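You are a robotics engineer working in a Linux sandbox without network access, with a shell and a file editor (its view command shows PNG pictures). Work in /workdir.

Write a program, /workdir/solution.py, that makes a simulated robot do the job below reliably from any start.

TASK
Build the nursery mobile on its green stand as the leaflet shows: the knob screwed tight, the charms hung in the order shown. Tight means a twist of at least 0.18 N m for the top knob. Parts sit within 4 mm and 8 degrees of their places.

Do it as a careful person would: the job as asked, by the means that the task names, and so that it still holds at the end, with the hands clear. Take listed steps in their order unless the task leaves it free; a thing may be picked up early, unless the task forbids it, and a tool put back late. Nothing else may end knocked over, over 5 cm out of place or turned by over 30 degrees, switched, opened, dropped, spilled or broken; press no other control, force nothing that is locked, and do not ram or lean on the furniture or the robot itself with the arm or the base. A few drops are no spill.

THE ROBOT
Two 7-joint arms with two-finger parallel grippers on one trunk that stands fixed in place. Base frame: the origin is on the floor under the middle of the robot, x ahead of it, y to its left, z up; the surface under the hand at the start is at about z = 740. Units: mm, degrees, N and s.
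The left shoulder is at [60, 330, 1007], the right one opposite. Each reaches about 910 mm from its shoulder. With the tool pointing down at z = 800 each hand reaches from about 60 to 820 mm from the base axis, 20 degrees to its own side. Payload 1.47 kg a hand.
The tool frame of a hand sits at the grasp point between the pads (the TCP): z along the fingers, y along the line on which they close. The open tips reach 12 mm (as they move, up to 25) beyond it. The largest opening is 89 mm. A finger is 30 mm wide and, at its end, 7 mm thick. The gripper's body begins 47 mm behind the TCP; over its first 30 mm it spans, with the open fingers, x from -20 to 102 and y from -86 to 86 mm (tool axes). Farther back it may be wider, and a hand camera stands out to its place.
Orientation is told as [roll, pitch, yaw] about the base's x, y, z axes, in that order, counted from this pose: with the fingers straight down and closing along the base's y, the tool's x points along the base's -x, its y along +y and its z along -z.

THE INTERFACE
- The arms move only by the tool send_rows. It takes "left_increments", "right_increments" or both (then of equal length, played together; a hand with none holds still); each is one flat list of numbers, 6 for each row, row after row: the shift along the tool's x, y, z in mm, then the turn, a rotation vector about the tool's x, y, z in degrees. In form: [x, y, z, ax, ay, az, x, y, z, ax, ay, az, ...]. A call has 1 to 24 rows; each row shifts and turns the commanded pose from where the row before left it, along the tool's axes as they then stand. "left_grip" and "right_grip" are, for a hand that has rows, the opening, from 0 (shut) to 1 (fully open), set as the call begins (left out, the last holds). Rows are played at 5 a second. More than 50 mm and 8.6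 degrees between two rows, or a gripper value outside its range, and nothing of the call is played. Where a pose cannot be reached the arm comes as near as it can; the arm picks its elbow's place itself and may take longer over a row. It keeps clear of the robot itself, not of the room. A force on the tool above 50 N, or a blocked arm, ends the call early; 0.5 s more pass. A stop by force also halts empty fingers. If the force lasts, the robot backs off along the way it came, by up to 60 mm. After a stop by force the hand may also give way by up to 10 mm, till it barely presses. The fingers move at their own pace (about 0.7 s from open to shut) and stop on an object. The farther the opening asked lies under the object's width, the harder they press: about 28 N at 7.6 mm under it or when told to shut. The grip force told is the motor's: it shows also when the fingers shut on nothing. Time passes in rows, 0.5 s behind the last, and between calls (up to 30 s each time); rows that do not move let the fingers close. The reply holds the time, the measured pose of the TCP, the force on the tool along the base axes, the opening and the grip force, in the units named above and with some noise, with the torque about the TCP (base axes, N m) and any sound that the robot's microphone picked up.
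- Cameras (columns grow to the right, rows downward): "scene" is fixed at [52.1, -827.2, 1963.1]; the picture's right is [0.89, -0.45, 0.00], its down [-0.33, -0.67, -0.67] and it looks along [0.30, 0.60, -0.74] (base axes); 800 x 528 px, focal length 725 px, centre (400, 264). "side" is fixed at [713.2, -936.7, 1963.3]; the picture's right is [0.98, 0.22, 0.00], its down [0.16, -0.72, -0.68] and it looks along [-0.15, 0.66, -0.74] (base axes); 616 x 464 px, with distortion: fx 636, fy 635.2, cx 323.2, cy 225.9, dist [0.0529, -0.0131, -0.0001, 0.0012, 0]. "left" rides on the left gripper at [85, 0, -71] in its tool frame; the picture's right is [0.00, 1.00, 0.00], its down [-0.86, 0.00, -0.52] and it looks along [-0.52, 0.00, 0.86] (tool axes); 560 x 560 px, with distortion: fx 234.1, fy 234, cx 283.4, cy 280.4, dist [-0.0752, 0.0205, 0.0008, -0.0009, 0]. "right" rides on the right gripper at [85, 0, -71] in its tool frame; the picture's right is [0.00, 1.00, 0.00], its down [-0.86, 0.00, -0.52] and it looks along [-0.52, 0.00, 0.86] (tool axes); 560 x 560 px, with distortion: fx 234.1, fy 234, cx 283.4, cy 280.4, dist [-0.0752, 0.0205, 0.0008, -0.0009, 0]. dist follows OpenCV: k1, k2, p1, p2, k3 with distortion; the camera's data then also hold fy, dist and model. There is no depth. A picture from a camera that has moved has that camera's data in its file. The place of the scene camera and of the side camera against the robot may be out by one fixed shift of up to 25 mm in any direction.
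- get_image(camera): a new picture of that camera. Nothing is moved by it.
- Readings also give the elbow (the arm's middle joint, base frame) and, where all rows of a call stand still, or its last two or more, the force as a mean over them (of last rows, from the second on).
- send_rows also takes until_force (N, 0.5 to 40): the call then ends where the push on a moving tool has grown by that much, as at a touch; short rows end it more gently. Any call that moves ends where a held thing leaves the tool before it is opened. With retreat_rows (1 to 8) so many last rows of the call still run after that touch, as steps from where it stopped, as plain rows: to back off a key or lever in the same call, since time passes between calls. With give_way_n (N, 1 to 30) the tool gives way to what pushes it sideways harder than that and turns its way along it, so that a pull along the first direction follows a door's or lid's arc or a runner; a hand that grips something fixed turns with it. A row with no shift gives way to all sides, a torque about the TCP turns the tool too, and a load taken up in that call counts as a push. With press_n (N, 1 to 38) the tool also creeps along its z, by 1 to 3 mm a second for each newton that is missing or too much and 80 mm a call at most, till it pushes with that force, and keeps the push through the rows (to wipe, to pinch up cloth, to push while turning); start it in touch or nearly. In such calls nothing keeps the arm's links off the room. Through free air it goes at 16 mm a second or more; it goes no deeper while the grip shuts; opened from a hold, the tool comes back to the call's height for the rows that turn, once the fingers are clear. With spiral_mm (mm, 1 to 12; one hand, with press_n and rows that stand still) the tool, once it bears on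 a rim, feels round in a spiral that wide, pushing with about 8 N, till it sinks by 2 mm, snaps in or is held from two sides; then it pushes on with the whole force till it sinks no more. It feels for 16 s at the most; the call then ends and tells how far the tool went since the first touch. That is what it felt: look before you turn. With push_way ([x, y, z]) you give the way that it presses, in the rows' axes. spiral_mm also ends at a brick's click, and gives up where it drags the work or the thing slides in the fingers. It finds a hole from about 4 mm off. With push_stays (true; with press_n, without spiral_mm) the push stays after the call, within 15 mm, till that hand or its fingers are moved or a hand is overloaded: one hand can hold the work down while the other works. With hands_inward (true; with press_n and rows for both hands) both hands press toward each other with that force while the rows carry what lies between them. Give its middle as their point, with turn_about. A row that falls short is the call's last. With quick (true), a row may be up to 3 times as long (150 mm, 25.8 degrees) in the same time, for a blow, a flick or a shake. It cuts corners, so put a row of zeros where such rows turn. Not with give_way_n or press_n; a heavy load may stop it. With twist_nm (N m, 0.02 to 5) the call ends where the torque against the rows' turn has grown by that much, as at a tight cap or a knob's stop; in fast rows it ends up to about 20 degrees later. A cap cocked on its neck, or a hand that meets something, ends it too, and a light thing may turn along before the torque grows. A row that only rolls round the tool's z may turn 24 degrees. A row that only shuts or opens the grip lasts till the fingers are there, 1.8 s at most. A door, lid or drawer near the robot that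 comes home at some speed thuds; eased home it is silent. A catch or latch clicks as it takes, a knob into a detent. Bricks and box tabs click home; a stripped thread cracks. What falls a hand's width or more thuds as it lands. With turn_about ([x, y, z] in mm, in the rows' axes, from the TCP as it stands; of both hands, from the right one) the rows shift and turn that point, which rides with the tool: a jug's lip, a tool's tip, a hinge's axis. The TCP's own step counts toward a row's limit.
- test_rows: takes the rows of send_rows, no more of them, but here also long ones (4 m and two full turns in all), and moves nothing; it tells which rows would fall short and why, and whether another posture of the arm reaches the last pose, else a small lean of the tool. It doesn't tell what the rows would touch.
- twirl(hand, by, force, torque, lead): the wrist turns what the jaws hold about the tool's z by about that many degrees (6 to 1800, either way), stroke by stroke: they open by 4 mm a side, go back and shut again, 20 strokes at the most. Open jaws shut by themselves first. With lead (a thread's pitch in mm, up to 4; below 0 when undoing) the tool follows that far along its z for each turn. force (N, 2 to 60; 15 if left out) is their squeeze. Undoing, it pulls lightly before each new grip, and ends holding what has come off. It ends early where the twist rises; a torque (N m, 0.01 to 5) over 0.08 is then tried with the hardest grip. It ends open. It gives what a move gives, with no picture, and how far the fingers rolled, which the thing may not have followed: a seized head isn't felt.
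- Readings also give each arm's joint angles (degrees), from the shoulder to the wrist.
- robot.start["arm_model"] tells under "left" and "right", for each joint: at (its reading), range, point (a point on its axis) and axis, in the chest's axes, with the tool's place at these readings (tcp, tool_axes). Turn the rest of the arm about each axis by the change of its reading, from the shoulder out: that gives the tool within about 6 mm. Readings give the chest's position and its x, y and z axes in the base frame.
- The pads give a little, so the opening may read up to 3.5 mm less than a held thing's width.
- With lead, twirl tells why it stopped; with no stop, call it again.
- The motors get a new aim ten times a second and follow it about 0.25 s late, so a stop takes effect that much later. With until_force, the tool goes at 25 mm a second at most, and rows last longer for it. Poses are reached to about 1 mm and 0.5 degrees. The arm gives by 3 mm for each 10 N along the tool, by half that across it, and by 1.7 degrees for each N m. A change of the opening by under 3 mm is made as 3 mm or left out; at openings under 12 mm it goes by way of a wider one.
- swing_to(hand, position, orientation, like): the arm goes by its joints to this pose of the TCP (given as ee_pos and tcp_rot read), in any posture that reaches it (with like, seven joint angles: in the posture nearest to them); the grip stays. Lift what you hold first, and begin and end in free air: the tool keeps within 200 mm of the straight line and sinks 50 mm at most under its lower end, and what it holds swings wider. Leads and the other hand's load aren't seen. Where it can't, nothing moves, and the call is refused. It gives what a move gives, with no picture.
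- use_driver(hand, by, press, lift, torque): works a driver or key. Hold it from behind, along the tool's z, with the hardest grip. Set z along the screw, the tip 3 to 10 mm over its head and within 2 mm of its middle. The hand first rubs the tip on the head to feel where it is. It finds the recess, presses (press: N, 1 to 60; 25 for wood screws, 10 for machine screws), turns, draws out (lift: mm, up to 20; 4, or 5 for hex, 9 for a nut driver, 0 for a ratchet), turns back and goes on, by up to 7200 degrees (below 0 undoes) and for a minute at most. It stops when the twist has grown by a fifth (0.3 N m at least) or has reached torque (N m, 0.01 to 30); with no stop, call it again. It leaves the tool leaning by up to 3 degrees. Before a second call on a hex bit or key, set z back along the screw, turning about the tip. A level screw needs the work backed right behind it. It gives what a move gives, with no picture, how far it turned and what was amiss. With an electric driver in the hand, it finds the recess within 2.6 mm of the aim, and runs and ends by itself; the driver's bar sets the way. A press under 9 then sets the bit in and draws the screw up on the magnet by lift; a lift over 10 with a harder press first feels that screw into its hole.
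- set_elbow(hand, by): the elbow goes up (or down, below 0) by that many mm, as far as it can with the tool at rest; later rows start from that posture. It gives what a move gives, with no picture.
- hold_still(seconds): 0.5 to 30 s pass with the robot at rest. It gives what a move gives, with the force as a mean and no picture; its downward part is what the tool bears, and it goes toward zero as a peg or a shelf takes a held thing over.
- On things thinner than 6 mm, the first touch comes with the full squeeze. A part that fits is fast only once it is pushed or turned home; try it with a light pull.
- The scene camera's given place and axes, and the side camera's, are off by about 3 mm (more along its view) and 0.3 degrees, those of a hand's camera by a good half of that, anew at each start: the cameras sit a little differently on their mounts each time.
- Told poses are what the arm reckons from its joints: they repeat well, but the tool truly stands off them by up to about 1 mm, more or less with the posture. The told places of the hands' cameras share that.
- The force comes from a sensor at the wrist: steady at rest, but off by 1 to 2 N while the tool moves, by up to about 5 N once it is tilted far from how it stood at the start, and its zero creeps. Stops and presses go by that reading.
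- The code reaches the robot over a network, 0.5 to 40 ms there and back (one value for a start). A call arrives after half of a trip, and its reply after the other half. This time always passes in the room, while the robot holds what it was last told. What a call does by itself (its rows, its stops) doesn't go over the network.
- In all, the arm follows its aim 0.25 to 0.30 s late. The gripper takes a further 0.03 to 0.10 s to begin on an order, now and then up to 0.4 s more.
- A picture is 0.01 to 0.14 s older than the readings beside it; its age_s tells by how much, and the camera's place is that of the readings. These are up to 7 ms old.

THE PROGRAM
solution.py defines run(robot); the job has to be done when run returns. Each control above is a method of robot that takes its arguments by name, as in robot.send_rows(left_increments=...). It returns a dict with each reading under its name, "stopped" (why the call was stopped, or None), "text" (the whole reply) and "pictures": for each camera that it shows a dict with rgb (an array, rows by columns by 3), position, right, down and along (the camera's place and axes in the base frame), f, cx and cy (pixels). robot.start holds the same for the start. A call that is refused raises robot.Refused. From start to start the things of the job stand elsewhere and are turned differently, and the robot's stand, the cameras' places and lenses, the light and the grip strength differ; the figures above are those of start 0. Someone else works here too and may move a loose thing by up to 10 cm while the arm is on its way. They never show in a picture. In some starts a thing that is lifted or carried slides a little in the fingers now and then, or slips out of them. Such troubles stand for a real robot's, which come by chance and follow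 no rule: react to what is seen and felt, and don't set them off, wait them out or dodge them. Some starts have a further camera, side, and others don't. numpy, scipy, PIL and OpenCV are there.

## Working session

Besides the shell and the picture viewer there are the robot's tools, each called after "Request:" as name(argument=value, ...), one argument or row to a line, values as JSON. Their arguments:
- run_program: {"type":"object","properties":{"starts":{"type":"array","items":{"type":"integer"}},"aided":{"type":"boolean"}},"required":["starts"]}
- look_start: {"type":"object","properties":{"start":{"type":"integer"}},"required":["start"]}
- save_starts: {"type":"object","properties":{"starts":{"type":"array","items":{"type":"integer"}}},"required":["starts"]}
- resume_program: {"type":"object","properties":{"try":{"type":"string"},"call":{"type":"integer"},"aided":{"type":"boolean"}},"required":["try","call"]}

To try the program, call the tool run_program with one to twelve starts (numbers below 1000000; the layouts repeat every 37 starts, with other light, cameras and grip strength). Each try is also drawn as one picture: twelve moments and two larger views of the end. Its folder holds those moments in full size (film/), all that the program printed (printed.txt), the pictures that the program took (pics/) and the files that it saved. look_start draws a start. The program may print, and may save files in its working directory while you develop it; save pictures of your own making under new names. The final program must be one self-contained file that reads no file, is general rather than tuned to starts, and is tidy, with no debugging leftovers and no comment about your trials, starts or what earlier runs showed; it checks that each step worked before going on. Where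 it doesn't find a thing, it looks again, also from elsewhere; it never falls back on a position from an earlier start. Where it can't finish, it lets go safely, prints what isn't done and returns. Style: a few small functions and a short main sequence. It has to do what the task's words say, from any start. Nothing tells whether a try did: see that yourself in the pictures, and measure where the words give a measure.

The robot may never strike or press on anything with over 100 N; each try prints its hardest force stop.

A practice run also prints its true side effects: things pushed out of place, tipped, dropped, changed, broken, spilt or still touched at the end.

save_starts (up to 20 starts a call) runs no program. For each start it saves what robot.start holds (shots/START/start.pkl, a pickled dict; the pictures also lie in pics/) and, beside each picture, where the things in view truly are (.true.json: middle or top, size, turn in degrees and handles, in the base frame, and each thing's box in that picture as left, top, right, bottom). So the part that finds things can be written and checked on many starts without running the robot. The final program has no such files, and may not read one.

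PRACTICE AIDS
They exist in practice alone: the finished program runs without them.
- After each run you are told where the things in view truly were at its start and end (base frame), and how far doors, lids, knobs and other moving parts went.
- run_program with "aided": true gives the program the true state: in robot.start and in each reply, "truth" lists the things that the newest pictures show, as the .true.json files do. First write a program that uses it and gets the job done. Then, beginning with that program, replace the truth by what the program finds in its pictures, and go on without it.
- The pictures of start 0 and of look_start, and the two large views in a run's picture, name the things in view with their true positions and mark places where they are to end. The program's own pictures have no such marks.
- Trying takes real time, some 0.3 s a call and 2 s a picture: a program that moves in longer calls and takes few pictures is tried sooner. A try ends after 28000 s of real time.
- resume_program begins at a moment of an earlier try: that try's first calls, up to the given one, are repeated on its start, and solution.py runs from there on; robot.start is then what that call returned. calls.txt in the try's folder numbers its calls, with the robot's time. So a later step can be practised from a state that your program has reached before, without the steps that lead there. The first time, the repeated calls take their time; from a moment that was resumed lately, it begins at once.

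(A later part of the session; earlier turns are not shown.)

```bash
cd /workdir && ls && wc -l dev/*.py && cat dev/p1_geometry.py dev/p2_parts.py
```

```text
__pycache__
dev
dev_v1
dev_v2
lg.sh
mk.sh
mkx.sh
pics
runs
shots
solution.py
start0
tmp
   124 dev/base.py
    91 dev/dbg.py
    39 dev/e1.py
    40 dev/e2.py
    37 dev/e3.py
    12 dev/e4.py
    29 dev/e5.py
    13 dev/e6.py
     4 dev/ed.py
    19 dev/mont.py
   199 dev/p1_geometry.py
    98 dev/p2_parts.py
   219 dev/p3_vision.py
   161 dev/p4_hands.py
   297 dev/p5_bench.py
   188 dev/p6_plan.py
   382 dev/p7_steps.py
    59 dev/t.py
    42 dev/vis0.py
    21 dev/x_drag.py
    38 dev/x_drop.py
    25 dev/x_fix.py
    25 dev/x_hand.py
  2162 total
"""Builds the nursery mobile: hub on the post, four arms, top knob, four charms.

Things are found with the hand cameras: a colour template gives a first guess and the edges of a
3-D model refine it. Poses are 4 x 4 matrices in the base frame; units are mm, degrees and N.
"""
from collections import namedtuple
from contextlib import suppress
from functools import lru_cache
from itertools import product
from operator import itemgetter

import cv2
import numpy as np
from scipy.spatial import ConvexHull
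from scipy.spatial.transform import Rotation

TABLE = 740.0
inv, norm = np.linalg.inv, np.linalg.norm


class Trouble(Exception):
    """A step did not work out."""


# ---------------------------------------------------------------- poses

def frame(x=0.0, y=0.0, z=0.0, yaw=0.0, pitch=0.0, roll=0.0):
    angles = np.radians([yaw, pitch, roll])
    (cy, cp, cr), (sy, sp, sr) = np.cos(angles), np.sin(angles)
    return np.array([[cy * cp, cy * sp * sr - sy * cr, cy * sp * cr + sy * sr, x],
                     [sy * cp, sy * sp * sr + cy * cr, sy * sp * cr - cy * sr, y],
                     [-sp, cp * sr, cp * cr, z], [0, 0, 0, 1]])


def tool(x, y, z, heading=0.0, lean=0.0):
    """Tool pose with the camera's side towards heading and the fingers leaning that way."""
    return frame(x, y, z, heading, -lean, 180)


def aimed(point, direction):
    """A pose at a point with its z along a direction."""
    return frame(*point, bearing(direction), np.degrees(np.arctan2(norm(direction[:2]), direction[2])))


def apply(pose, points):
    return np.asarray(points, float) @ pose[:3, :3].T + pose[:3, 3]


def raised(pose, by):
    return frame(z=by) @ pose


def at_height(pose, z):
    return raised(pose, z - pose[2, 3])


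def yaw_of(pose):
    """Heading of a frame, read from its y axis so that a pitch leaves it unchanged."""
    return np.degrees(np.arctan2(-pose[0, 1], pose[1, 1]))


def level(pose):
    return frame(*pose[:3, 3], yaw_of(pose))


def squared(pose):
    """The pose of a square bar with its roll rounded to the side that it lies on."""
    roll = bearing(pose[2, 2:0:-1])
    return pose @ frame(roll=-wrap(roll, 90))


def bearing(vector):
    return np.degrees(np.arctan2(vector[1], vector[0]))


def wrap(angle, period=360.0):
    return (angle + period / 2) % period - period / 2


def distance(a, b):
    return norm(a[:3, 3] - b[:3, 3])


def turn_between(a, b):
    """The turn from pose a to pose b as a rotation vector in a's axes."""
    return Rotation.from_matrix(a[:3, :3].T @ b[:3, :3]).as_rotvec(degrees=True)


def tilt_of(pose):
    return np.degrees(np.arccos(np.clip(pose[2, 2], -1, 1)))


def nudged(pose, change, axes):
    """The pose shifted and turned about its own origin by six numbers given in these axes."""
    new = pose.copy()
    new[:3, :3] = Rotation.from_rotvec(axes @ change[3:], degrees=True).as_matrix() @ pose[:3, :3]
    new[:3, 3] += axes @ change[:3]
    return new


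# ---------------------------------------------------------------- shapes

def box(xs, ys, zs):
    """All points with these coordinates: a box's corners, or a grid."""
    return np.stack(np.meshgrid(xs, ys, zs, indexing='ij'), -1).reshape(-1, 3).astype(float)


def circle(radius, x=0.0, y=0.0, count=20):
    a = np.arange(count) * 2 * np.pi / count
    return np.c_[x + radius * np.cos(a), y + radius * np.sin(a)]


def lathe(*profile):
    """Convex solid of revolution about z from (radius, height) pairs."""
    count = int(np.clip(2.5 * max(r for r, _ in profile), 16, 48))
    return np.vstack([np.c_[circle(r, count=count), np.full(count, z)] for r, z in profile])


def hull_edges(solid, spacing):
    """Rows of point, tangent and the two face normals, sampled along a solid's edges."""
    hull = ConvexHull(solid)
    normals = hull.equations[:, :3]
    rows = []
    for i, neighbours in enumerate(hull.neighbors):
        for k, j in enumerate(neighbours):
            if j > i and normals[i] @ normals[j] < 0.99999:
                a, b = solid[np.delete(hull.simplices[i], k)]
                count = max(1, round(norm(b - a) / spacing))
                rows += [np.r_[a + (b - a) * (s + 0.5) / count, (b - a) / norm(b - a), normals[i], normals[j]]
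                         for s in range(count)]
    return np.array(rows).reshape(-1, 4, 3)


class Shape:
    """A union of convex solids, with flat marks on it, sampled along its edges and inside."""

    def __init__(self, solids, marks=(), spacing=2.5):
        self.solids = list(solids)
        self.planes = [np.unique(ConvexHull(s).equations.round(5), axis=0) for s in self.solids]
        edges = [self.exposed(hull_edges(s, spacing), k) for k, s in enumerate(self.solids)]
        self.edges = np.vstack(edges + [hull_edges(m, spacing) for m in marks])
        self.skin = self.edges[::1 + len(self.edges) // 400, 0]
        corners = np.vstack(self.solids)
        grid = box(*np.linspace(corners.min(0), corners.max(0), 24).T)
        self.core = grid[self.gaps(grid) < -1.5][::3]

    def exposed(self, edges, own):
        """Drops the seams, where one of an edge's faces lies against another solid."""
        point, _, a, b = edges.transpose(1, 0, 2)
        buried = np.zeros(len(edges), bool)
        for k, planes in enumerate(self.planes):
            for probe in (point + 0.3 * a - 0.2 * b, point + 0.3 * b - 0.2 * a):
                buried |= (k != own) & (probe @ planes[:, :3].T + planes[:, 3] < 0).all(1)
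        return edges[~buried]

    def gaps(self, points):
        """About how far each point lies outside the shape."""
        return np.min([(points @ planes[:, :3].T + planes[:, 3]).max(1) for planes in self.planes], axis=0)

    def hides(self, points, eye, margin):
        """Which points are hidden from the eye by the solids, grown by margin."""
        hidden = np.zeros(len(points), bool)
        for planes in self.planes:
            start = points @ planes[:, :3].T + planes[:, 3] - margin
            rate = (eye - points) @ planes[:, :3].T
            crossing = -start / np.where(abs(rate) < 1e-9, 1e-9, rate)
            enters = np.where(rate < 0, crossing, 0).max(1).clip(0)
            leaves = np.where(rate >= 0, crossing, 1).min(1).clip(None, 1)
            hidden |= enters < leaves
        return hidden

    def outline(self, eye):
        """Points and tangents of the creases and contours that the eye sees."""
        point, tangent, a, b = self.edges.transpose(1, 0, 2)
        front_a, front_b = (((eye - point) * n).sum(1) > 0 for n in (a, b))
        keep = (front_a != front_b) | (front_a & ((a * b).sum(1) < 0.8))
        point, tangent = point[keep], tangent[keep]
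        keep = ~self.hides(point, eye, -0.25)
        return point[keep], tangent[keep]


def bottom(shape, pose):
    return apply(pose, shape.skin)[:, 2].min()


def laid(shape, turn, spot):
    """The pose of a shape, so turned, that lies on the table with its middle over a spot."""
    return frame(*(spot[:2] - apply(turn, shape.core.mean(0))[:2]), TABLE - bottom(shape, turn)) @ turn


def gap(shape, pose, others):
    """The least room between a placed shape and other (shape, pose) pairs."""
    least = np.inf
    for other, place in others:
        relative = inv(place) @ pose
        least = min(least, other.gaps(apply(relative, shape.skin)).min(),
                    shape.gaps(apply(inv(relative), other.skin)).min())
    return least


# ---------------------------------------------------------------- the kit and the gripper

def hole(x, y, half):
    return box((x - half, x + half), (y - half, y + half), (21.95, 22.05))


def arm_solids():
    solids = [box((-7, 88), (-6, 6), (0, 8)), box((88, 96), (-12, 12), (0, 8)), box((-4, 4), (-4, 4), (-17, 0))]
    for s in (-1, 1):
        lip = [(114, 2.5 * s), (114, 12 * s), (120, 12 * s), (120, 6 * s)]
        solids += [box((96, 114), (2.5 * s, 12 * s), (0, 8)),
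                   np.array([(x, y, z) for x, y in lip for z in (0, 11)], float)]
    return solids


def star_pieces():
    outer, inner = circle(29, count=10)[:, ::-1], circle(14.5, count=10)[:, ::-1]
    return [np.array([(0, 0), inner[k - 1], outer[k], inner[k + 1]]) + (0, -67) for k in range(0, 10, 2)]


def moon_pieces():
    t = np.linspace(-1, 1, 11)
    outer = 25 * np.c_[np.cos(2.12 * t), np.sin(2.12 * t)] + (-6, -69)
    inner = 21.5 * np.c_[np.cos(1.46 * t), np.sin(1.46 * t)] + (-21.5, -69)
    return [np.r_[outer[k:k + 2], inner[k:k + 2]] for k in range(10)]


def charm_shape(pieces):
    """Bead, stem and the 8 mm plate, whose convex pieces are given as (y, z) outlines."""
    plate = [np.array([(x, y, z) for x in (-4, 4) for y, z in piece]) for piece in pieces]
    return Shape([*BEAD.solids, lathe((1.5, -46), (1.5, 0)), *plate])


def tip_reach(opening):
    """How far the fingertips stand beyond the TCP; the fingers swing on 55 mm links."""
    return np.sqrt(55 ** 2 - (opening / 2 - 8.5) ** 2) - 30


def pads_at(corner, width, lean):
    """The tool's pose with the fingers closed to a width and the pads' lowest corner at a level frame."""
    return corner @ tool(lean / 5 - 15, 0, 0, 0, lean) @ frame(15, 0, -tip_reach(width))


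@lru_cache(maxsize=None)
def fingers_only(opening):
    tip, half = tip_reach(opening), opening / 2
    return Shape([box((-16, 16), (s * half, s * (half + 7)), (tip - 36, tip)) for s in (-1, 1)]
                 + [box((-14, 14), (s * (half + 2), s * (half + 24)), (-47, tip - 30)) for s in (-1, 1)], spacing=8)


@lru_cache(maxsize=None)
def gripper(opening):
    """Fingers, body, wrist and camera in the tool frame."""
    half = opening / 2 + 42
    return Shape([*fingers_only(opening).solids, box((-20, 20), (-half, half), (-77, -47)),
                  box((-40, 40), (-56, 56), (-250, -70)), box((40, 112), (-25, 25), (-120, -47))], spacing=8)


def open_finger_edges():
    """The edges of the open fingers that stand out against the table, as thin wires."""
    edges = [((-12, 44.45, 10.2), (12, 44.45, 10.2)), ((-14, 44.45, -20), (-14, 44.45, 8)),
             ((16, 51.45, -3), (16, 51.45, 10)), ((16, 47, 11.3), (16, 50.5, 11.3))]
    speck = box(*[(-0.02, 0.02)] * 3)
    return Shape(np.r_[speck + a, speck + b] * (1, s, 1) for a, b in edges for s in (-1, 1))


STAND = Shape([lathe((75, 0), (75, 20), (74.3, 22), (73, 23.3), (71, 24)), lathe((8, 24), (8, 137)),
               lathe((8, 137), (13, 145), (13, 150)), lathe((5, 150), (5, 170), (4, 171)),
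               lathe((4, 171), (4, 187.5), (3, 189))])
POST = Shape(STAND.solids[2:], spacing=1.5)
HUB = Shape([box((-28, 28), (-28, 28), (0, 22))], [hole(0, 0, 5.3)] + [hole(x, y, 4.3) for x, y in circle(18, count=4)])
ARM = Shape(arm_solids())
KNOB = Shape([lathe((25, 0), (25, 7)), lathe((14, 7), (14, 25), (8, 31))])
BEAD = Shape([lathe((6, 0), (7, 0.3), (7.7, 1), (8, 2), (8, 16), (7.7, 17), (7, 17.7), (6, 18))])
CHARMS = {'heart': charm_shape([np.r_[circle(14, y, -60), [(0, -93)]] for y in (-12, 12)]),
          'moon': charm_shape(moon_pieces()),
          'cloud': charm_shape([circle(16, 0, -61), circle(13, -17, -70),
                                np.r_[circle(12, 18, -72), circle(12, -16, -72)]]),
          'star': charm_shape(star_pieces())}
SLOTS = (99, 33, -33, -99)                     # where the charms hang along their rack
BEAD_ROW = Shape(BEAD.solids[0] + (0, y, 0) for y in SLOTS)
LEAFLET = Shape([np.r_[box((0, 20), (-210, 210), [0]), box([20], (-210, 210), [40])],
                 np.r_[box((20, 134), (-210, 210), [0]), box([20], (-210, 210), [40]), box([134], (-210, 210), [265])]],
                spacing=10)
RACK = Shape([box((-54, 36), (-135, 135), (-125, -113)), box((15, 31), (-124, 124), (-10, 0)),
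              *(box((15, 31), (108 * s, 124 * s), (-113, -10)) for s in (-1, 1)),
              *(box((-17, 15), (y - 12, y + 12), (-8, 0)) for y in SLOTS)], spacing=8)
BOARD = Shape([box((-75, 75), (-100, 100), (0, 22))], spacing=10)
WALL = Shape([box((0, 1200), (0, 100), (0, 800))], spacing=100)

SOCKET, HOOK = frame(18, 0, 22), frame(102, 0, 8)    # an arm on the hub, a charm on an arm
HUB_SEAT, KNOB_START, KNOB_SEAT = frame(z=150), frame(z=188), frame(z=180)    # on the stand

# Colours as the logarithms of red and blue over green, counted from those of the table's wood.
COLOURS = {'wood': [(0, 0), (-0.06, -0.1)], 'green': [(-0.33, 0.17), (-0.42, 0.09)], 'white': [(-0.18, 0.24)],
           'heart': [(0.24, 0.46)], 'moon': [(0.16, -0.36)], 'cloud': [(-0.59, 0.6)], 'star': [(-0.07, -0.55)]}
```

```bash
cd /workdir && cat dev/p3_vision.py
```

```text
# ---------------------------------------------------------------- vision

CAMERA = frame(85, 0, -71) @ frame(pitch=-31.13) @ frame(yaw=90)    # the hand camera in the tool frame


class View:
    """A hand camera's picture, its pose, and the things known to stand in front of it."""

    def __init__(self, picture, opening, offset=np.zeros(3), wood=None):
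        self.eye = frame(*picture['position'])
        axes = np.array([picture['right'], picture['down'], picture['along']]).T
        self.eye[:3, :3] = Rotation.from_matrix(axes).as_matrix()
        self.tool = self.eye @ inv(CAMERA)
        self.eye[:3, 3] += self.tool[:3, :3] @ offset
        self.focal = np.array([picture['f'], picture.get('fy', picture['f'])])
        self.centre = np.array([picture['cx'], picture['cy']])
        self.distortion = picture.get('dist', np.zeros(5))
        self.rgb = cv2.GaussianBlur(picture['rgb'].astype(np.float32) / 255, (0, 0), 0.7)
        self.lab = cv2.cvtColor(self.rgb, cv2.COLOR_RGB2Lab)
        self.near = [(fingers_only(round(opening)), self.tool)]
        self.wood = self.table_colour() if wood is None else wood
        red, green, blue = np.moveaxis(np.log(self.rgb + 0.01) - self.wood, -1, 0)
        misfit = [np.min([np.hypot(red - green - r, blue - green - b) for r, b in shades], axis=0)
                  for shades in COLOURS.values()]
        self.labels = np.where(green > -0.75, np.argmin(misfit, axis=0), -1)

    def project(self, points):
        local = (points - self.eye[:3, 3]) @ self.eye[:3, :3]
        x, y = np.moveaxis(local[..., :2] / np.maximum(local[..., 2:], 1e-3), -1, 0).clip(-3, 3)
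        k1, k2, p1, p2, k3 = self.distortion
        r = x * x + y * y
        gain = 1 + r * (k1 + r * (k2 + r * k3))
        return np.stack([x * gain + 2 * p1 * x * y + p2 * (r + 2 * x * x),
                         y * gain + p1 * (r + 2 * y * y) + 2 * p2 * x * y], -1) * self.focal + self.centre

    def shows(self, points, covers=()):
        """Which points lie in the picture, above the gripper's body and behind nothing known."""
        u, v = self.project(points).T
        seen = (u > 6) & (u < self.rgb.shape[1] - 6) & (v > 6) & (v < self.centre[1] + 0.66 * self.focal[1])
        for shape, pose in [*self.near, *covers]:
            back = inv(pose)
            seen[seen] = ~shape.hides(apply(back, points[seen]), apply(back, self.eye[:3, 3]), 1.0)
        return seen

    def pixels(self, image, points):
        u, v = self.project(points).round().astype(int).T
        return image[v.clip(0, len(image) - 1), u.clip(0, image.shape[1] - 1)]

    def table_colour(self):
        points = box(np.arange(500, 700, 5), np.arange(-500, 500, 5), [TABLE])
        return np.log(np.median(self.pixels(self.rgb, points[self.shows(points)]), axis=0) + 0.01)

    def coloured(self, points, colour, covers=()):
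        """Which points are seen in this colour, or in one of several named in a string."""
        hit = np.isin(self.pixels(self.labels, points), [list(COLOURS).index(c) for c in colour.split()])
        hit[hit] = self.shows(points[hit], covers)
        return hit

    def outline(self, shape, pose, covers):
        """The points and tangents of a shape's edges that the picture shows, unless they are too few."""
        points, tangents = shape.outline(apply(inv(pose), self.eye[:3, 3]))
        seen = self.shows(apply(pose, points), covers)
        return (points[seen], tangents[seen]) if seen.sum() >= max(10, 0.2 * len(points)) else None

    def edge_offsets(self, points, tangents, spread):
        """For model edge samples: pixels, their normals, offsets to the picture's edges and their contrast."""
        pixel = self.project(points)
        along = self.project(points + 0.5 * tangents) - pixel
        along /= norm(along, axis=1, keepdims=True) + 1e-9
        normal = along[:, ::-1] * (1, -1)
        steps = np.arange(-2 * spread - 2, 2 * spread + 2.1, 0.5)
        profile = 0
        for side in (-1, 0, 1):
            grid = ((pixel + side * along)[:, None] + steps[:, None] * normal[:, None]).astype(np.float32)
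            profile = profile + cv2.remap(self.lab, grid, None, cv2.INTER_CUBIC) / 3
        slope = norm(profile[:, 3:] - profile[:, :-3], axis=2) / 1.5
        before, middle, after = slope[:, :-2], slope[:, 1:-1], slope[:, 2:]
        where = steps[1:-4] + 0.75 + 0.25 * (before - after) / np.minimum(before - 2 * middle + after, -1e-6)
        merit = ((middle >= before) & (middle > after)) * np.tanh(middle / 6) * np.exp(-(where / spread) ** 2 / 2)
        best = np.arange(len(points)), merit.argmax(1)
        return pixel, normal, where[best].clip(-20, 20), middle[best] * (merit[best] > 0)


def fit(views, shape, guess, doubt, axes=np.eye(3), covers=(), spread=4.0):
    """Moves a shape from a guess, doubted by six deviations, onto the pictures' edges.

    Returns the share of its visible edges that the pictures bear out, and the pose.
    """
    change, support = np.zeros(6), 0.0
    stiffness = np.diag(1 / np.maximum(doubt, 1e-3) ** 2)
    for step, width in enumerate(np.geomspace(spread, 1.0, 9)):
        pose = nudged(guess, change, axes)
        if step % 3 == 0:
            outlines = [(view, *edges) for view in views if (edges := view.outline(shape, pose, covers))]
            if not outlines:
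                return 0.0, guess
        probes = [nudged(guess, change + d, axes) for d in 0.1 * np.eye(6)]
        rows = []
        for view, points, tangents in outlines:
            pixel, normal, offset, contrast = view.edge_offsets(apply(pose, points), tangents @ pose[:3, :3].T, width)
            rows.append([offset, contrast, *(10 * ((view.project(apply(p, points)) - pixel) * normal).sum(1) for p in probes)])
        offset, contrast, *slopes = np.hstack(rows)
        weight = np.tanh(contrast / 6) / (1 + (offset / width * 2) ** 2) * 300 / max(len(offset), 40)
        pull = slopes * weight
        change += np.linalg.solve(pull @ np.transpose(slopes) + stiffness, pull @ offset - stiffness @ change)
        support = np.mean((contrast > 1.5) & (abs(offset) < 1.0))
    return support, nudged(guess, change, axes)


def colour_share(views, points, colour, covers):
    """How much of what the views show of these points has the colour."""
    return (sum(view.coloured(points, colour, covers).sum() for view in views)
            / max(sum(view.shows(points, covers).sum() for view in views), 1))


def match(views, shape, colour, guess, doubt, axes=np.eye(3), covers=(), spread=4.0):
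    """Fits a shape and scores it from 0 to 1 by its edges and its colour; returns (score, pose)."""
    support, pose = fit(views, shape, guess, doubt, axes, covers, spread)
    return support * min(1.0, colour_share(views, apply(pose, shape.core), colour, covers) / 0.8), pose


def best_of(trials, enough):
    """The best (score, pose) of a series, which is cut short by one that is good enough."""
    best = 0.0, None
    for trial in trials:
        if best[1] is None or trial[0] > best[0] + 0.03:
            best = trial
        if best[0] > enough:
            break
    return best


def apart(matches, shape):
    """The (score, pose) pairs that are the best at their places, the best first."""
    kept, middle = [], shape.core.mean(0)
    for score, pose in sorted(matches, key=itemgetter(0), reverse=True):
        if all(norm(apply(pose, middle) - apply(other, middle)) > 30 for _, other in kept):
            kept.append((score, pose))
    return kept


def template(solids, half, cell):
    """A kernel that rewards the solids' footprint and charges for a band around it."""
    inside = np.zeros((2 * half + 1, 2 * half + 1), np.uint8)
    for solid in solids:
        cv2.fillConvexPoly(inside, cv2.convexHull((solid[:, 1::-1] / cell + half).round().astype(np.int32)), 1)
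    around = cv2.dilate(inside, np.ones((9, 9), np.uint8)) - inside
    return inside / inside.sum() - around / around.sum()


def guesses(view, shape, colour, rests, area, covers=(), count=3, cell=2.5):
    """Poses where a shape, in one of its rests, best matches a patch of its colour.

    The rests are poses over the origin at one height; area is (x0, x1, y0, y1).
    """
    height = apply(rests[0], shape.solids[0])[:, 2].mean()
    layers = [[s for s in (apply(rest, s) for s in shape.solids) if abs(s[:, 2].mean() - height) < 25] for rest in rests]
    half = int(norm(np.vstack(layers[0])[:, :2], axis=1).max() / cell) + 6
    xs, ys = (np.arange(low - half * cell, high + half * cell, cell) for low, high in (area[:2], area[2:]))
    patch = view.coloured(box(xs, ys, [height]), colour, covers).reshape(len(xs), len(ys)).astype(np.float32)
    scores = [cv2.filter2D(patch, -1, template(solids, half, cell))[half:-half, half:-half] for solids in layers]
    best, which = np.max(scores, axis=0), np.argmax(scores, axis=0)
    xs, ys, poses = xs[half:-half], ys[half:-half], []
    while len(poses) < count and best.max() > 0.15:
        i, j = np.unravel_index(best.argmax(), best.shape)
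        poses.append(frame(xs[i], ys[j]) @ rests[which[i, j]])
        best[np.hypot(xs[:, None] - xs[i], ys - ys[j]) < 16] = 0
    return poses


def colour_field(views, colour, covers, area):
    """A function that tells for points in space how much the views see a patch of the colour there."""
    xs, ys = np.arange(area[0], area[1], 2), np.arange(area[2], area[3], 2)
    patches = []
    for view in views:
        patch = view.coloured(box(xs, ys, [TABLE]), colour, covers).reshape(len(xs), -1).astype(np.float32)
        patches.append(np.pad(cv2.GaussianBlur(patch, (0, 0), 1.5) - cv2.blur(patch, (61, 61)), 1))

    def field(points):
        total = 0
        for view, patch in zip(views, patches):
            eye = view.eye[:3, 3]
            reach = (eye[2] - TABLE) / (eye[2] - points[..., 2])
            i, j = (((eye[k] + (points[..., k] - eye[k]) * reach - area[2 * k]) / 2 + 1.5).astype(int) for k in (0, 1))
            total = total + patch[i.clip(0, len(xs) + 1), j.clip(0, len(ys) + 1)]
        return total - np.maximum(TABLE + 1 - points[..., 2], 0)

    return field


def tumbled_guesses(field, shape, area, count=30):
    """Poses, turned any way at all, in which a shape best fills a colour field; found by climbing from random ones."""
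    rng = np.random.default_rng(0)
    middle = shape.core.mean(0)
    core = rng.choice(shape.core - middle, 80)

    def placed(turns, places):
        return core @ turns.transpose(0, 2, 1) + places[:, None]

    seeds = rng.uniform((area[0], area[2], TABLE), (area[1], area[3], 945), (1000000, 3))
    seeds = seeds[np.argsort(-field(seeds))[:400]]
    turns = Rotation.random(30000, rng).as_matrix()
    places = rng.choice(seeds, len(turns)) - np.einsum('nij,nj->ni', turns, rng.choice(core, len(turns)))
    scores = field(placed(turns, places)).mean(1)
    turns, places, scores = (values[np.argsort(-scores)[:300]] for values in (turns, places, scores))
    for step in np.geomspace(8, 1, 150):
        twist = rng.normal(0, step, places.shape) * 40 / np.sqrt(core.var(0).sum() - core.var(0))
        new_turns = turns @ Rotation.from_rotvec(twist, degrees=True).as_matrix()
        new_places = places + rng.normal(0, step / 2, places.shape)
        new_scores = field(placed(new_turns, new_places)).mean(1)
        gains = new_scores > scores
        turns[gains], places[gains], scores[gains] = new_turns[gains], new_places[gains], new_scores[gains]
    points, poses = placed(turns, places), []
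    while len(poses) < count and scores.max() > 0.3:
        k = scores.argmax()
        poses.append(np.vstack([np.c_[turns[k], places[k] - turns[k] @ middle], (0, 0, 0, 1)]))
        scores[norm(points - points[k], axis=2).max(1) < 7] = 0
    return poses
```

```bash
cd /workdir && cat dev/p4_hands.py dev/p5_bench.py
```

```text
# ---------------------------------------------------------------- the hands

CLEAR = 965.0       # the height at which fingers and loads pass over the work

# A grasp is the tool's pose in the part's frame. With a proper one the part can be mounted, with an
# exact one it can be handed over, and with any other it can only be laid down elsewhere.
Grasp = namedtuple('Grasp', 'pose width opening proper exact')


def excess(value, easy, limit):
    """A cost that is 0 up to the easy value, 1 at the limit, and steep beyond it."""
    share = max(0.0, (value - easy) / (limit - easy))
    return share ** 2 + 15 * max(0.0, share - 1)


def heading_of(pose):
    """Where the camera's side of the tool points once the tool is swung upright."""
    return bearing((pose[0, 0] - pose[1, 1], pose[1, 0] + pose[0, 1]))


def lean_of(pose):
    return 180 - tilt_of(pose)


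def rows_between(start, goal, pace):
    """The rows of a straight move with an even turn."""
    turn = turn_between(start, goal)
    count = int(max(distance(start, goal) / pace, norm(turn) / 8)) + 1
    shift = apply(inv(start), goal[:3, 3]) / count
    return [np.r_[Rotation.from_rotvec(-turn * k / count, degrees=True).apply(shift), turn / count]
            for k in range(count)]


class Hand:
    """One arm with its gripper and its camera; load is the part it holds, at held in the tool frame."""

    def __init__(self, robot, side):
        self.robot, self.side, self.sign = robot, side, 1 if side == 'left' else -1
        self.shoulder = np.add(robot.start['chest position'], (60, 330 * self.sign, 0))
        self.offset, self.wood = np.zeros(3), None
        self.load = self.held = self.grasp = None
        self.note(robot.start)

    def note(self, reply):
        position, angles = reply[f'{self.side}_ee_pos'], reply[f'{self.side}_tcp_rot']
        self.pose = frame(*position, *angles[::-1]) @ np.diag([-1.0, 1, -1, 1])
        self.opening, self.stopped = reply[f'{self.side}_gripper_width'], reply.get('stopped')
        self.elbow, self.joints = reply[f'{self.side}_elbow'], reply[f'{self.side}_joint angles']

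    def azimuth(self, pose):
        return bearing(pose[:3, 3] - self.shoulder)

    def twist(self, pose):
        """About where the last joint stands at a pose."""
        azimuth = self.azimuth(pose)
        sideways = np.degrees(np.arcsin(np.clip(pose[:3, 2] @ frame(yaw=azimuth)[:3, 1], -1, 1)))
        return wrap(heading_of(pose) - azimuth + 0.9 * sideways)

    def effort(self, pose):
        """0 for an easy pose; 1 near the end of the arm's reach or of the wrist's travel."""
        wrist = pose[:3, 3] - 247 * pose[:3, 2] - self.shoulder
        along = wrist @ pose[:3, 2]
        stretch = np.hypot(along, np.sqrt(wrist @ wrist - along ** 2) - 76)
        return excess(stretch, 600, 638) + excess(-stretch, -280, -220) + excess(abs(self.twist(pose)), 130, 160)

    def send(self, rows, **options):
        self.note(self.robot.send_rows(**{f'{self.side}_increments': np.ravel(rows).tolist()}, **options))
        if self.load and self.opening < min(self.grasp.width / 3, 4):
            part, self.load = self.load, None
            part.last_seen = self.pose[:3, 3]
            raise Trouble(f'the {part.name} has slipped out of the fingers')

    def grip(self, opening):
        self.send(np.zeros(6), **{f'{self.side}_grip': min(opening / 89, 1.0)})

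    def move(self, *goals, pace=40.0, **options):
        """Goes straight through the goals; tells whether it got there without a stop."""
        rows = [row for a, b in zip((self.pose, *goals), goals) for row in rows_between(a, b, pace)]
        for k in range(0, len(rows), 24):
            self.send(rows[k:k + 24], **options)
            if self.stopped:
                return False
        return True

    def settle(self, goal, within=0.4):
        """Takes out what is left of the way to a near goal."""
        for _ in range(4):
            if distance(self.pose, goal) < within and norm(turn_between(self.pose, goal)) < within:
                return
            if not self.move(goal, pace=20):
                break
        if distance(self.pose, goal) > within + 2 or norm(turn_between(self.pose, goal)) > within + 3:
            raise Trouble(f'the {self.side} hand cannot reach its place')

    def feel(self, goal, force=6.0, within=1.0):
        """Goes gently to a goal that should be free."""
        if not self.move(goal, pace=10, until_force=force):
            raise Trouble(f'the {self.side} hand met something on its way')
        self.settle(goal, within)

    def headroom(self, pose):
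        """How far over the work the gripper and the load are at a pose."""
        load = bottom(self.load.shape, pose @ self.held) if self.load else np.inf
        return min(bottom(gripper(round(self.opening)), pose), load) - CLEAR

    def above(self, pose):
        return raised(pose, -self.headroom(pose))

    def travel(self, goal):
        """Rises clear of the work and goes to a pose up there, the way round that the wrist allows."""
        if self.headroom(self.pose) < -3 and not self.move(self.above(self.pose), pace=25):
            raise Trouble(f'the {self.side} hand is caught')
        if abs(self.joints[2]) > 50 and lean_of(self.pose) < 55:    # a wound-up shoulder would throw the elbow outward
            self.move(raised(self.pose, max(0, 55 - self.headroom(self.pose))))
            self.swing(self.pose)
        middle = (self.pose + goal) / 2
        middle = aimed(middle[:3, 3], middle[:3, 2])
        middle = middle @ frame(yaw=self.twist(middle) - (self.twist(self.pose) + self.twist(goal)) / 2)
        if not self.move(raised(middle, max(0, -self.headroom(middle))), goal):
            raise Trouble(f'the {self.side} hand met something on its way')
        if abs(apply(inv(frame(*self.shoulder, self.azimuth(goal))), self.elbow)[1]) > 70 and lean_of(goal) < 55:
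            self.note(self.robot.set_elbow(hand=self.side, by=200))
        self.settle(goal, within=4)

    def swing(self, goal):
        """Goes by the joints to a pose, with the elbow up."""
        turn = Rotation.from_matrix(goal[:3, :3] * (-1, 1, -1)).as_euler('xyz', degrees=True)
        like = [-self.sign * self.azimuth(goal), -10, 0, 125, 0, 45, self.sign * self.twist(goal)]
        self.note(self.robot.swing_to(hand=self.side, position=goal[:3, 3].tolist(), orientation=turn.tolist(), like=like))

    def picture(self):
        return self.robot.get_image(camera=self.side)['pictures'][self.side]

    def look(self, at_load=False):
        view = View(self.picture(), self.opening, self.offset, self.wood)
        if self.load and not at_load:
            view.near.append((self.load.shape, view.tool @ self.held))
        return view

    def calibrate(self):
        """Takes the camera's true place from the open fingers and its colour cast from the table."""
        view = View(self.picture(), self.opening)
        view.near, self.wood = [], view.wood
        support, pose = fit([view], open_finger_edges(), view.tool, [3, 3, 3, 0, 0, 0], view.tool[:3, :3], spread=7)
        if support > 0.6:
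            self.offset = -apply(inv(view.tool), pose[:3, 3])
        return support > 0.6

    def look_at(self, pose, point):
        """Looks from above, with the tool turned as in pose, at a point beside the fingers."""
        pose = self.above(pose)
        eye = pose @ CAMERA
        options = []
        for side, up in product((-0.35, 0.35), (0.12, 0.45)):
            ray = eye[:3, :3] @ (side, -up, 1)
            place = frame(*(point - eye[:3, 3] - ray * (point[2] - eye[2, 3]) / ray[2])) @ pose
            options.append((self.effort(place) + 2 * up + abs(place[1, 3]) / 2000, place))
        self.travel(min(options, key=itemgetter(0))[1])
        return self.look()


# ---------------------------------------------------------------- the bench

Grip = namedtuple('Grip', 'width x floor headings leans')    # floor: the height of the pads' lowest corner
Handle = namedtuple('Handle', 'solid axis headings')         # where a part may be pinched; headings count from its axis
ROUND, SQUARE, ACROSS = range(0, 360, 30), range(0, 360, 90), (0, 180)
FLAT, LOOSE = np.array([8, 8, 0, 0, 0, 8]), np.array([4, 4, 1.5, 3, 3, 5])    # doubts about a pose
SURE = 0.62                                                   # the score from which a match is believed
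KNOB_RESTS = [frame(), frame(pitch=180), *(frame(yaw=yaw, pitch=121) for yaw in ROUND)]
RACKED, HUNG = 865.0, 920.0                                   # the heights of a charm in its rack and on the mobile


def turned(height, yaws):
    return [frame(z=height, yaw=yaw) for yaw in yaws]


class Thing:
    """Something on the table: how it looks, how it is laid out, how it is gripped and where it is.

    Turned by flip, it looks nearly the same.
    """

    def __init__(self, name, shape, colour='', rests=(), grip=None, handles=(), flip=np.eye(4)):
        self.name, self.shape, self.colour, self.rests = name, shape, colour, rests
        self.grip, self.handles, self.flip = grip, handles, flip
        self.pose = self.last_seen = self.lay = None
        self.handled = self.mounted = False

    def middle(self):
        return apply(self.pose, self.shape.solids[0].mean(0))

    def hangs_at(self, height):
        return self.name in CHARMS and abs(self.pose[2, 3] - height) < 6 and tilt_of(self.pose) < 12

    def grasps(self):
        """The grasps with which the part can be mounted."""
        width, x, floor, headings, leans = self.grip
        return [Grasp(pads_at(frame(x, 0, floor, heading), width, lean), width, width + 22, True, True)
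                for heading, lean in product(headings, leans)]

    def pinches(self, pose, others=()):
        """The grasps by which the part can be picked up as it lies at a pose, among other things."""
        for (solid, axis, headings), roll, lean in product(self.handles, (0, -30, 30), (0, 20, 40, 55)):
            points = apply(pose, solid)
            for heading in headings:
                middle = frame(*points.mean(0), bearing(pose[:3, axis]) + heading, 0, roll)
                across = apply(inv(middle), points)[:, 1]
                width = round(np.ptp(across))
                if width > 66:
                    continue
                place = pads_at(middle @ frame(lean / 7.5, across.min() + width / 2, -7), width, lean)
                room = min(min(bottom(fingers, place) - TABLE, gap(fingers, place, others))
                           for fingers in (fingers_only(width), fingers_only(width + 15)))
                place = raised(place, max(0, 2.5 - room))
                if room > -4 and gap(gripper(width + 4), place, [(self.shape, pose)]) > 0:
                    yield Grasp(inv(pose) @ place, width, width + 15, False, headings is ACROSS and roll == 0)


def kit():
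    """The stand, the hub, the knob, the arms and the charms."""
    stand = Thing('stand', STAND, 'green wood', turned(TABLE, [0]), Grip(26, 0, 128, ROUND, (0, 15, 30, 45)))
    hub = Thing('hub', HUB, 'white', turned(TABLE, range(0, 90, 10)), Grip(56, 0, 5, SQUARE, (0, 15, 30)),
                [Handle(HUB.solids[0], axis, ACROSS) for axis in range(3)], frame(z=22, roll=180))
    knob = Thing('knob', KNOB, 'white', turned(TABLE, [0]), Grip(28, 0, 9.5, ROUND, (0, 15, 30)),
                 [Handle(KNOB.solids[0], 2, ACROSS)])
    bars = box((-7, 7), (-6, 6), (0, 8)), ARM.solids[0], box((88, 104), (-12, 12), (0, 8))
    arms = [Thing('arm', ARM, 'green', turned(770, range(-60, 61, 6)), Grip(12, 41.5, -6, [0], (0, 10, 20, 30)),
                  [Handle(bar, 0, ACROSS) for bar in bars], frame(z=8, roll=180)) for _ in range(4)]
    charms = [Thing(name, shape, name, (), Grip(16, 0, 4.5, [0], (15, 25, 35, 45)),
                    [Handle(lathe((1.5, -42), (1.5, 0)), 2, ACROSS), Handle(BEAD.solids[0], 2, ACROSS),
                     Handle(np.vstack(shape.solids[2:]), 2, ROUND)], frame(yaw=180))
              for name, shape in CHARMS.items()]
    return stand, hub, knob, arms, charms


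class Bench:
    """The two hands and what is known of the things on the table."""

    def __init__(self, robot):
        self.left, self.right = self.hands = Hand(robot, 'left'), Hand(robot, 'right')
        self.stand, self.hub, self.knob, self.arms, self.charms = kit()
        self.leaflet = Thing('leaflet', LEAFLET, 'white', turned(TABLE, range(-20, 21, 4)))
        self.rack, self.board, self.wall = Thing('rack', RACK), Thing('board', BOARD), Thing('wall', WALL)
        self.parts = [self.hub, *self.arms, self.knob, *self.charms]
        self.things = [self.stand, *self.parts, self.leaflet, self.rack, self.board, self.wall]
        self.area = self.site = None
        self.tight = False

    def around(self, *left_out):
        """The (shape, pose) pairs of all other things whose place is known."""
        return [(t.shape, t.pose) for t in self.things if t.pose is not None and t not in left_out]

    def covers(self, thing):
        """What may hide a thing; the board only lies under things."""
        return self.around(thing, self.board)

    def other(self, hand):
        return self.right if hand is self.left else self.left

    def holder(self, part):
        return next((hand for hand in self.hands if hand.load is part), None)

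    def park(self, hand):
        """Takes a hand out of the other's way; a load stays over the table."""
        rest = tool(540 if hand.load else 280, 420 * hand.sign, 1100)
        if distance(hand.pose, rest) > 30:
            hand.travel(rest)

    def wake(self):
        """Brings both hands over the table, elbows up, and calibrates their cameras."""
        for hand in self.hands if self.left.pose[1, 3] < 150 else self.hands[::-1]:
            hand.grip(89)
            hand.swing(tool(510, 330 * hand.sign, 1090, 0, 15))
        for hand in self.hands:
            for y in (330, 250, 400):
                hand.travel(tool(620, y * hand.sign, 1090, 0, 50))
                if hand.calibrate():
                    break

    def survey(self):
        """Pictures of the whole table, each part of it from two sides."""
        views = []
        for hand, ys in ((self.right, [-330]), (self.left, [380, 70])):
            for y, (x, lean) in product(ys, ((620, 50), (510, 15))):
                hand.travel(tool(x, y, 1090, 0, lean))
                views.append(hand.look())
            self.park(hand)
        return views

    def look_around(self, spot):
        """Nearer pictures of one spot of the table, from as many sides as a hand can get to."""
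        hand = min(self.hands, key=lambda h: norm(spot - h.shoulder) + 200 * bool(h.load))
        self.park(self.other(hand))
        views = []
        for side in range(45, 360, 90):
            x, y, _ = apply(frame(*spot, hand.azimuth(frame(*spot)) + side), (130, 0, 0))
            pose = frame(x, min(y, self.area[3] - 120), 0, hand.azimuth(frame(x, y))) @ tool(-64, 0, 1030, 0, 15)
            pose = raised(pose, max(0, -hand.headroom(pose)))
            if hand.effort(pose) < 1 and gap(gripper(89), pose, self.around()) > 10:
                hand.travel(pose)
                views.append(hand.look())
        return views

    def find(self, views, thing, count=2, cell=2.5, area=None):
        """The matches of a thing, laid out as it should be, that are apart from each other; the best first."""
        covers = self.covers(thing)
        found = []
        for view in views:
            for guess in guesses(view, thing.shape, thing.colour.replace(' wood', ''), thing.rests,
                                 area or self.area, covers, count, cell):
                score, pose = match([view], thing.shape, thing.colour, guess, [4 * cell, 4 * cell, 0, 0, 0, 10],
                                    covers=covers, spread=1.6 * cell)
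                core = apply(pose, thing.shape.core)
                found.append((score * np.any([v.coloured(core, thing.colour, covers) for v in views], 0).mean(), pose))
        return apart(found, thing.shape)

    def place(self, views, thing, least=SURE, **search):
        """Sets a thing's pose if it is seen laid out as it should be, and tells whether it is."""
        found = self.find(views, thing, **search)
        thing.pose = found[0][1] if found and found[0][0] > least else None
        return thing.pose is not None

    def search(self, views, part, area, count):
        """The matches of a part that may lie any way at all; the best first."""
        alike = [(t.shape, t.pose) for t in self.things
                 if t.pose is not None and (part.colour in t.colour or t is self.leaflet)]
        poses = tumbled_guesses(colour_field(views, part.colour, alike, area), part.shape, area, count)
        if part is self.knob and poses:
            spot = apply(poses[0], KNOB.core.mean(0))
            poses += [self.stand.pose @ KNOB_START, *(laid(KNOB, turn, spot) for turn in KNOB_RESTS)]

        def trial(guess):
            score, pose = match(views, part.shape, part.colour, guess, [4, 4, 4, 8, 8, 8], covers=self.covers(part))
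            return score * (bottom(part.shape, pose) > TABLE - 5), pose

        found = apart(map(trial, poses), part.shape)
        return apart(found + [trial(pose @ part.flip) for _, pose in found[:1]], part.shape)

    def locate(self, part, views=()):
        """Finds a part that has fallen or been laid down: roughly in these views, then from near."""
        part.pose, part.handled = None, True
        rough = [pose for score, pose in self.search(views, part, self.area, 20)[:2] if score > 0.3] if views else []
        spots = [apply(pose, part.shape.core.mean(0)) for pose in rough] + [part.last_seen] * (part.last_seen is not None)
        for spot in spots:
            area = max(spot[0] - 250, self.area[0] - 20), spot[0] + 250, spot[1] - 250, spot[1] + 250
            near = self.look_around(spot)
            found = self.search(near, part, area, 30) if len(near) > 1 else []
            if found and found[0][0] > SURE - 0.07:
                pose = found[0][1]
                if part is self.hub and tilt_of(pose) > 90:    # its sockets go right through
                    pose = pose @ part.flip
                part.pose = squared(pose) if part in self.arms else level(pose) if tilt_of(pose) < 6 else pose
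                part.last_seen = part.middle()
                return
        raise Trouble(f'the {part.name} is not to be seen')

    def find_table(self, views):
        """The table's front edge, the wall at its left end, and the leaflet."""
        xs, ys = np.arange(250.0, 900, 5), np.arange(-600.0, 900, 5)
        wood = np.any([v.coloured(box(xs, ys, [TABLE]), 'wood') for v in views], 0).reshape(len(xs), -1)
        front, left = xs[wood.sum(1) > 0.4 * wood.sum(1).max()][0], ys[wood.sum(0) > 20][-1]
        self.area, self.wall.pose = (front, 900, -600, left), frame(0, left, TABLE)
        if not self.place(views, self.leaflet, 0.3, count=1, cell=5, area=(650, 950, 0, left)):
            raise Trouble('the leaflet is not to be seen')

    def find_mobile(self, views):
        """The stand, and with it whatever is mounted on it."""
        mounted = [(part, part.pose) for part in self.parts if part.mounted]
        for part, _ in mounted:
            part.pose = None
        seen = self.place(views, self.stand, 0.45)
        for part, pose in mounted:
            part.pose = pose
        if not seen:
            raise Trouble('the stand is not to be seen')
        if mounted:
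            starts = turned(890, yaw_of(self.hub.pose) + np.arange(-42, 43, 6))
            self.move_mobile(max((match([view], HUB, 'white green', frame(*self.stand.pose[:2, 3]) @ start, [2, 2, 0, 0, 0, 4])
                                  for view in views for start in starts), key=itemgetter(0))[1])
        for arm in self.arms:
            if arm.mounted and not self.knob.mounted:
                arm.mounted = colour_share(views, apply(arm.pose, ARM.core), 'green', self.covers(arm)) > 0.5

    def move_mobile(self, hub):
        """Takes the stand and all that is mounted along with a new pose of the hub."""
        change = level(hub) @ inv(level(self.hub.pose))
        for part in self.parts:
            if part.mounted:
                part.pose = change @ part.pose
        self.hub.pose, self.stand.pose = hub, at_height(level(hub), TABLE)

    def find_arms(self, views, arms):
        """The arms on their board, which lies under them."""
        found = [pose for score, pose in self.find(views, arms[0], count=6) if score > SURE][:len(arms)]
        for arm, pose in zip(arms, found):
            arm.pose = pose
        if len(found) == 4 or found and self.board.pose is None:
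            middle = np.mean(found, 0) @ frame(56.5)
            self.board.pose = frame(*middle[:2, 3], TABLE, yaw_of(middle))

    def find_charms(self, views, charms):
        """The full rack by its row of beads, and the charms in its slots by their colours."""
        row = Thing('row of charms', BEAD_ROW, ' '.join(CHARMS), turned(RACKED, range(-45, 46, 3)))
        if not any(charm.handled for charm in self.charms) and self.place(views, row):
            self.rack.pose = row.pose
        if self.rack.pose is None:
            raise Trouble('the rack is not to be seen')
        for charm in charms:
            share, pose = max(((colour_share(views, apply(slot, BEAD.core), charm.colour, ()), slot)
                               for slot in (self.rack.pose @ frame(y=y) for y in SLOTS)), key=itemgetter(0))
            charm.pose = pose if share > 0.4 else None

    def forget(self, *things):
        """Forgets where these things and the loose parts are; returns the latter."""
        loose = [part for part in self.parts if not part.mounted and not self.holder(part)]
        for thing in (*things, *loose):
            thing.pose = None
        return loose

    def take_stock(self):
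        """Looks over the table and finds everything anew."""
        views = self.survey()
        self.forget(self.stand, self.leaflet)
        self.find_table(views)
        self.find_mobile(views)
        loose = self.forget()
        self.find_charms(views, [charm for charm in self.charms if charm in loose])
        if arms := [arm for arm in self.arms if not arm.handled]:
            self.find_arms(views, arms)
        for part in (self.knob, self.hub):
            if not part.handled:
                self.place(views, part)
        for part in loose:
            if part.pose is None:
                self.locate(part, views)
        if self.knob in loose:    # on its stud it may have caught the thread, and must not be pulled at
            self.knob.mounted = distance(self.knob.pose, self.stand.pose @ KNOB_START) < 8 and tilt_of(self.knob.pose) < 10

    def sees(self, views, thing, doubt=FLAT, axes=np.eye(3)):
        """Refines a thing's pose from these views; tells whether it is seen where it should be."""
        shape = BEAD if thing.hangs_at(RACKED) else thing.shape
        if shape in (STAND, KNOB, BEAD) and tilt_of(thing.pose) < 10:
            doubt = doubt * (1, 1, 1, 1, 1, 0)
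        steps = np.diag(np.where(doubt > 10, doubt, np.minimum(doubt, 4)))
        changes = [np.zeros(6)] + [sign * step for step in steps if step.any() for sign in (1, -1)]
        score, pose = best_of((match(views, shape, thing.colour, nudged(thing.pose, change, thing.pose[:3, :3]), doubt,
                                     axes, self.covers(thing), spread=5) for change in changes), 0.74)
        if score > SURE and thing is self.hub and thing.mounted:
            self.move_mobile(pose)
        elif score > SURE:
            thing.pose = pose
        return score > SURE

    def sight(self, views, thing, *doubts):
        if not self.sees(views, thing, *doubts):
            raise Trouble(f'the {thing.name} is not where it should be')
```

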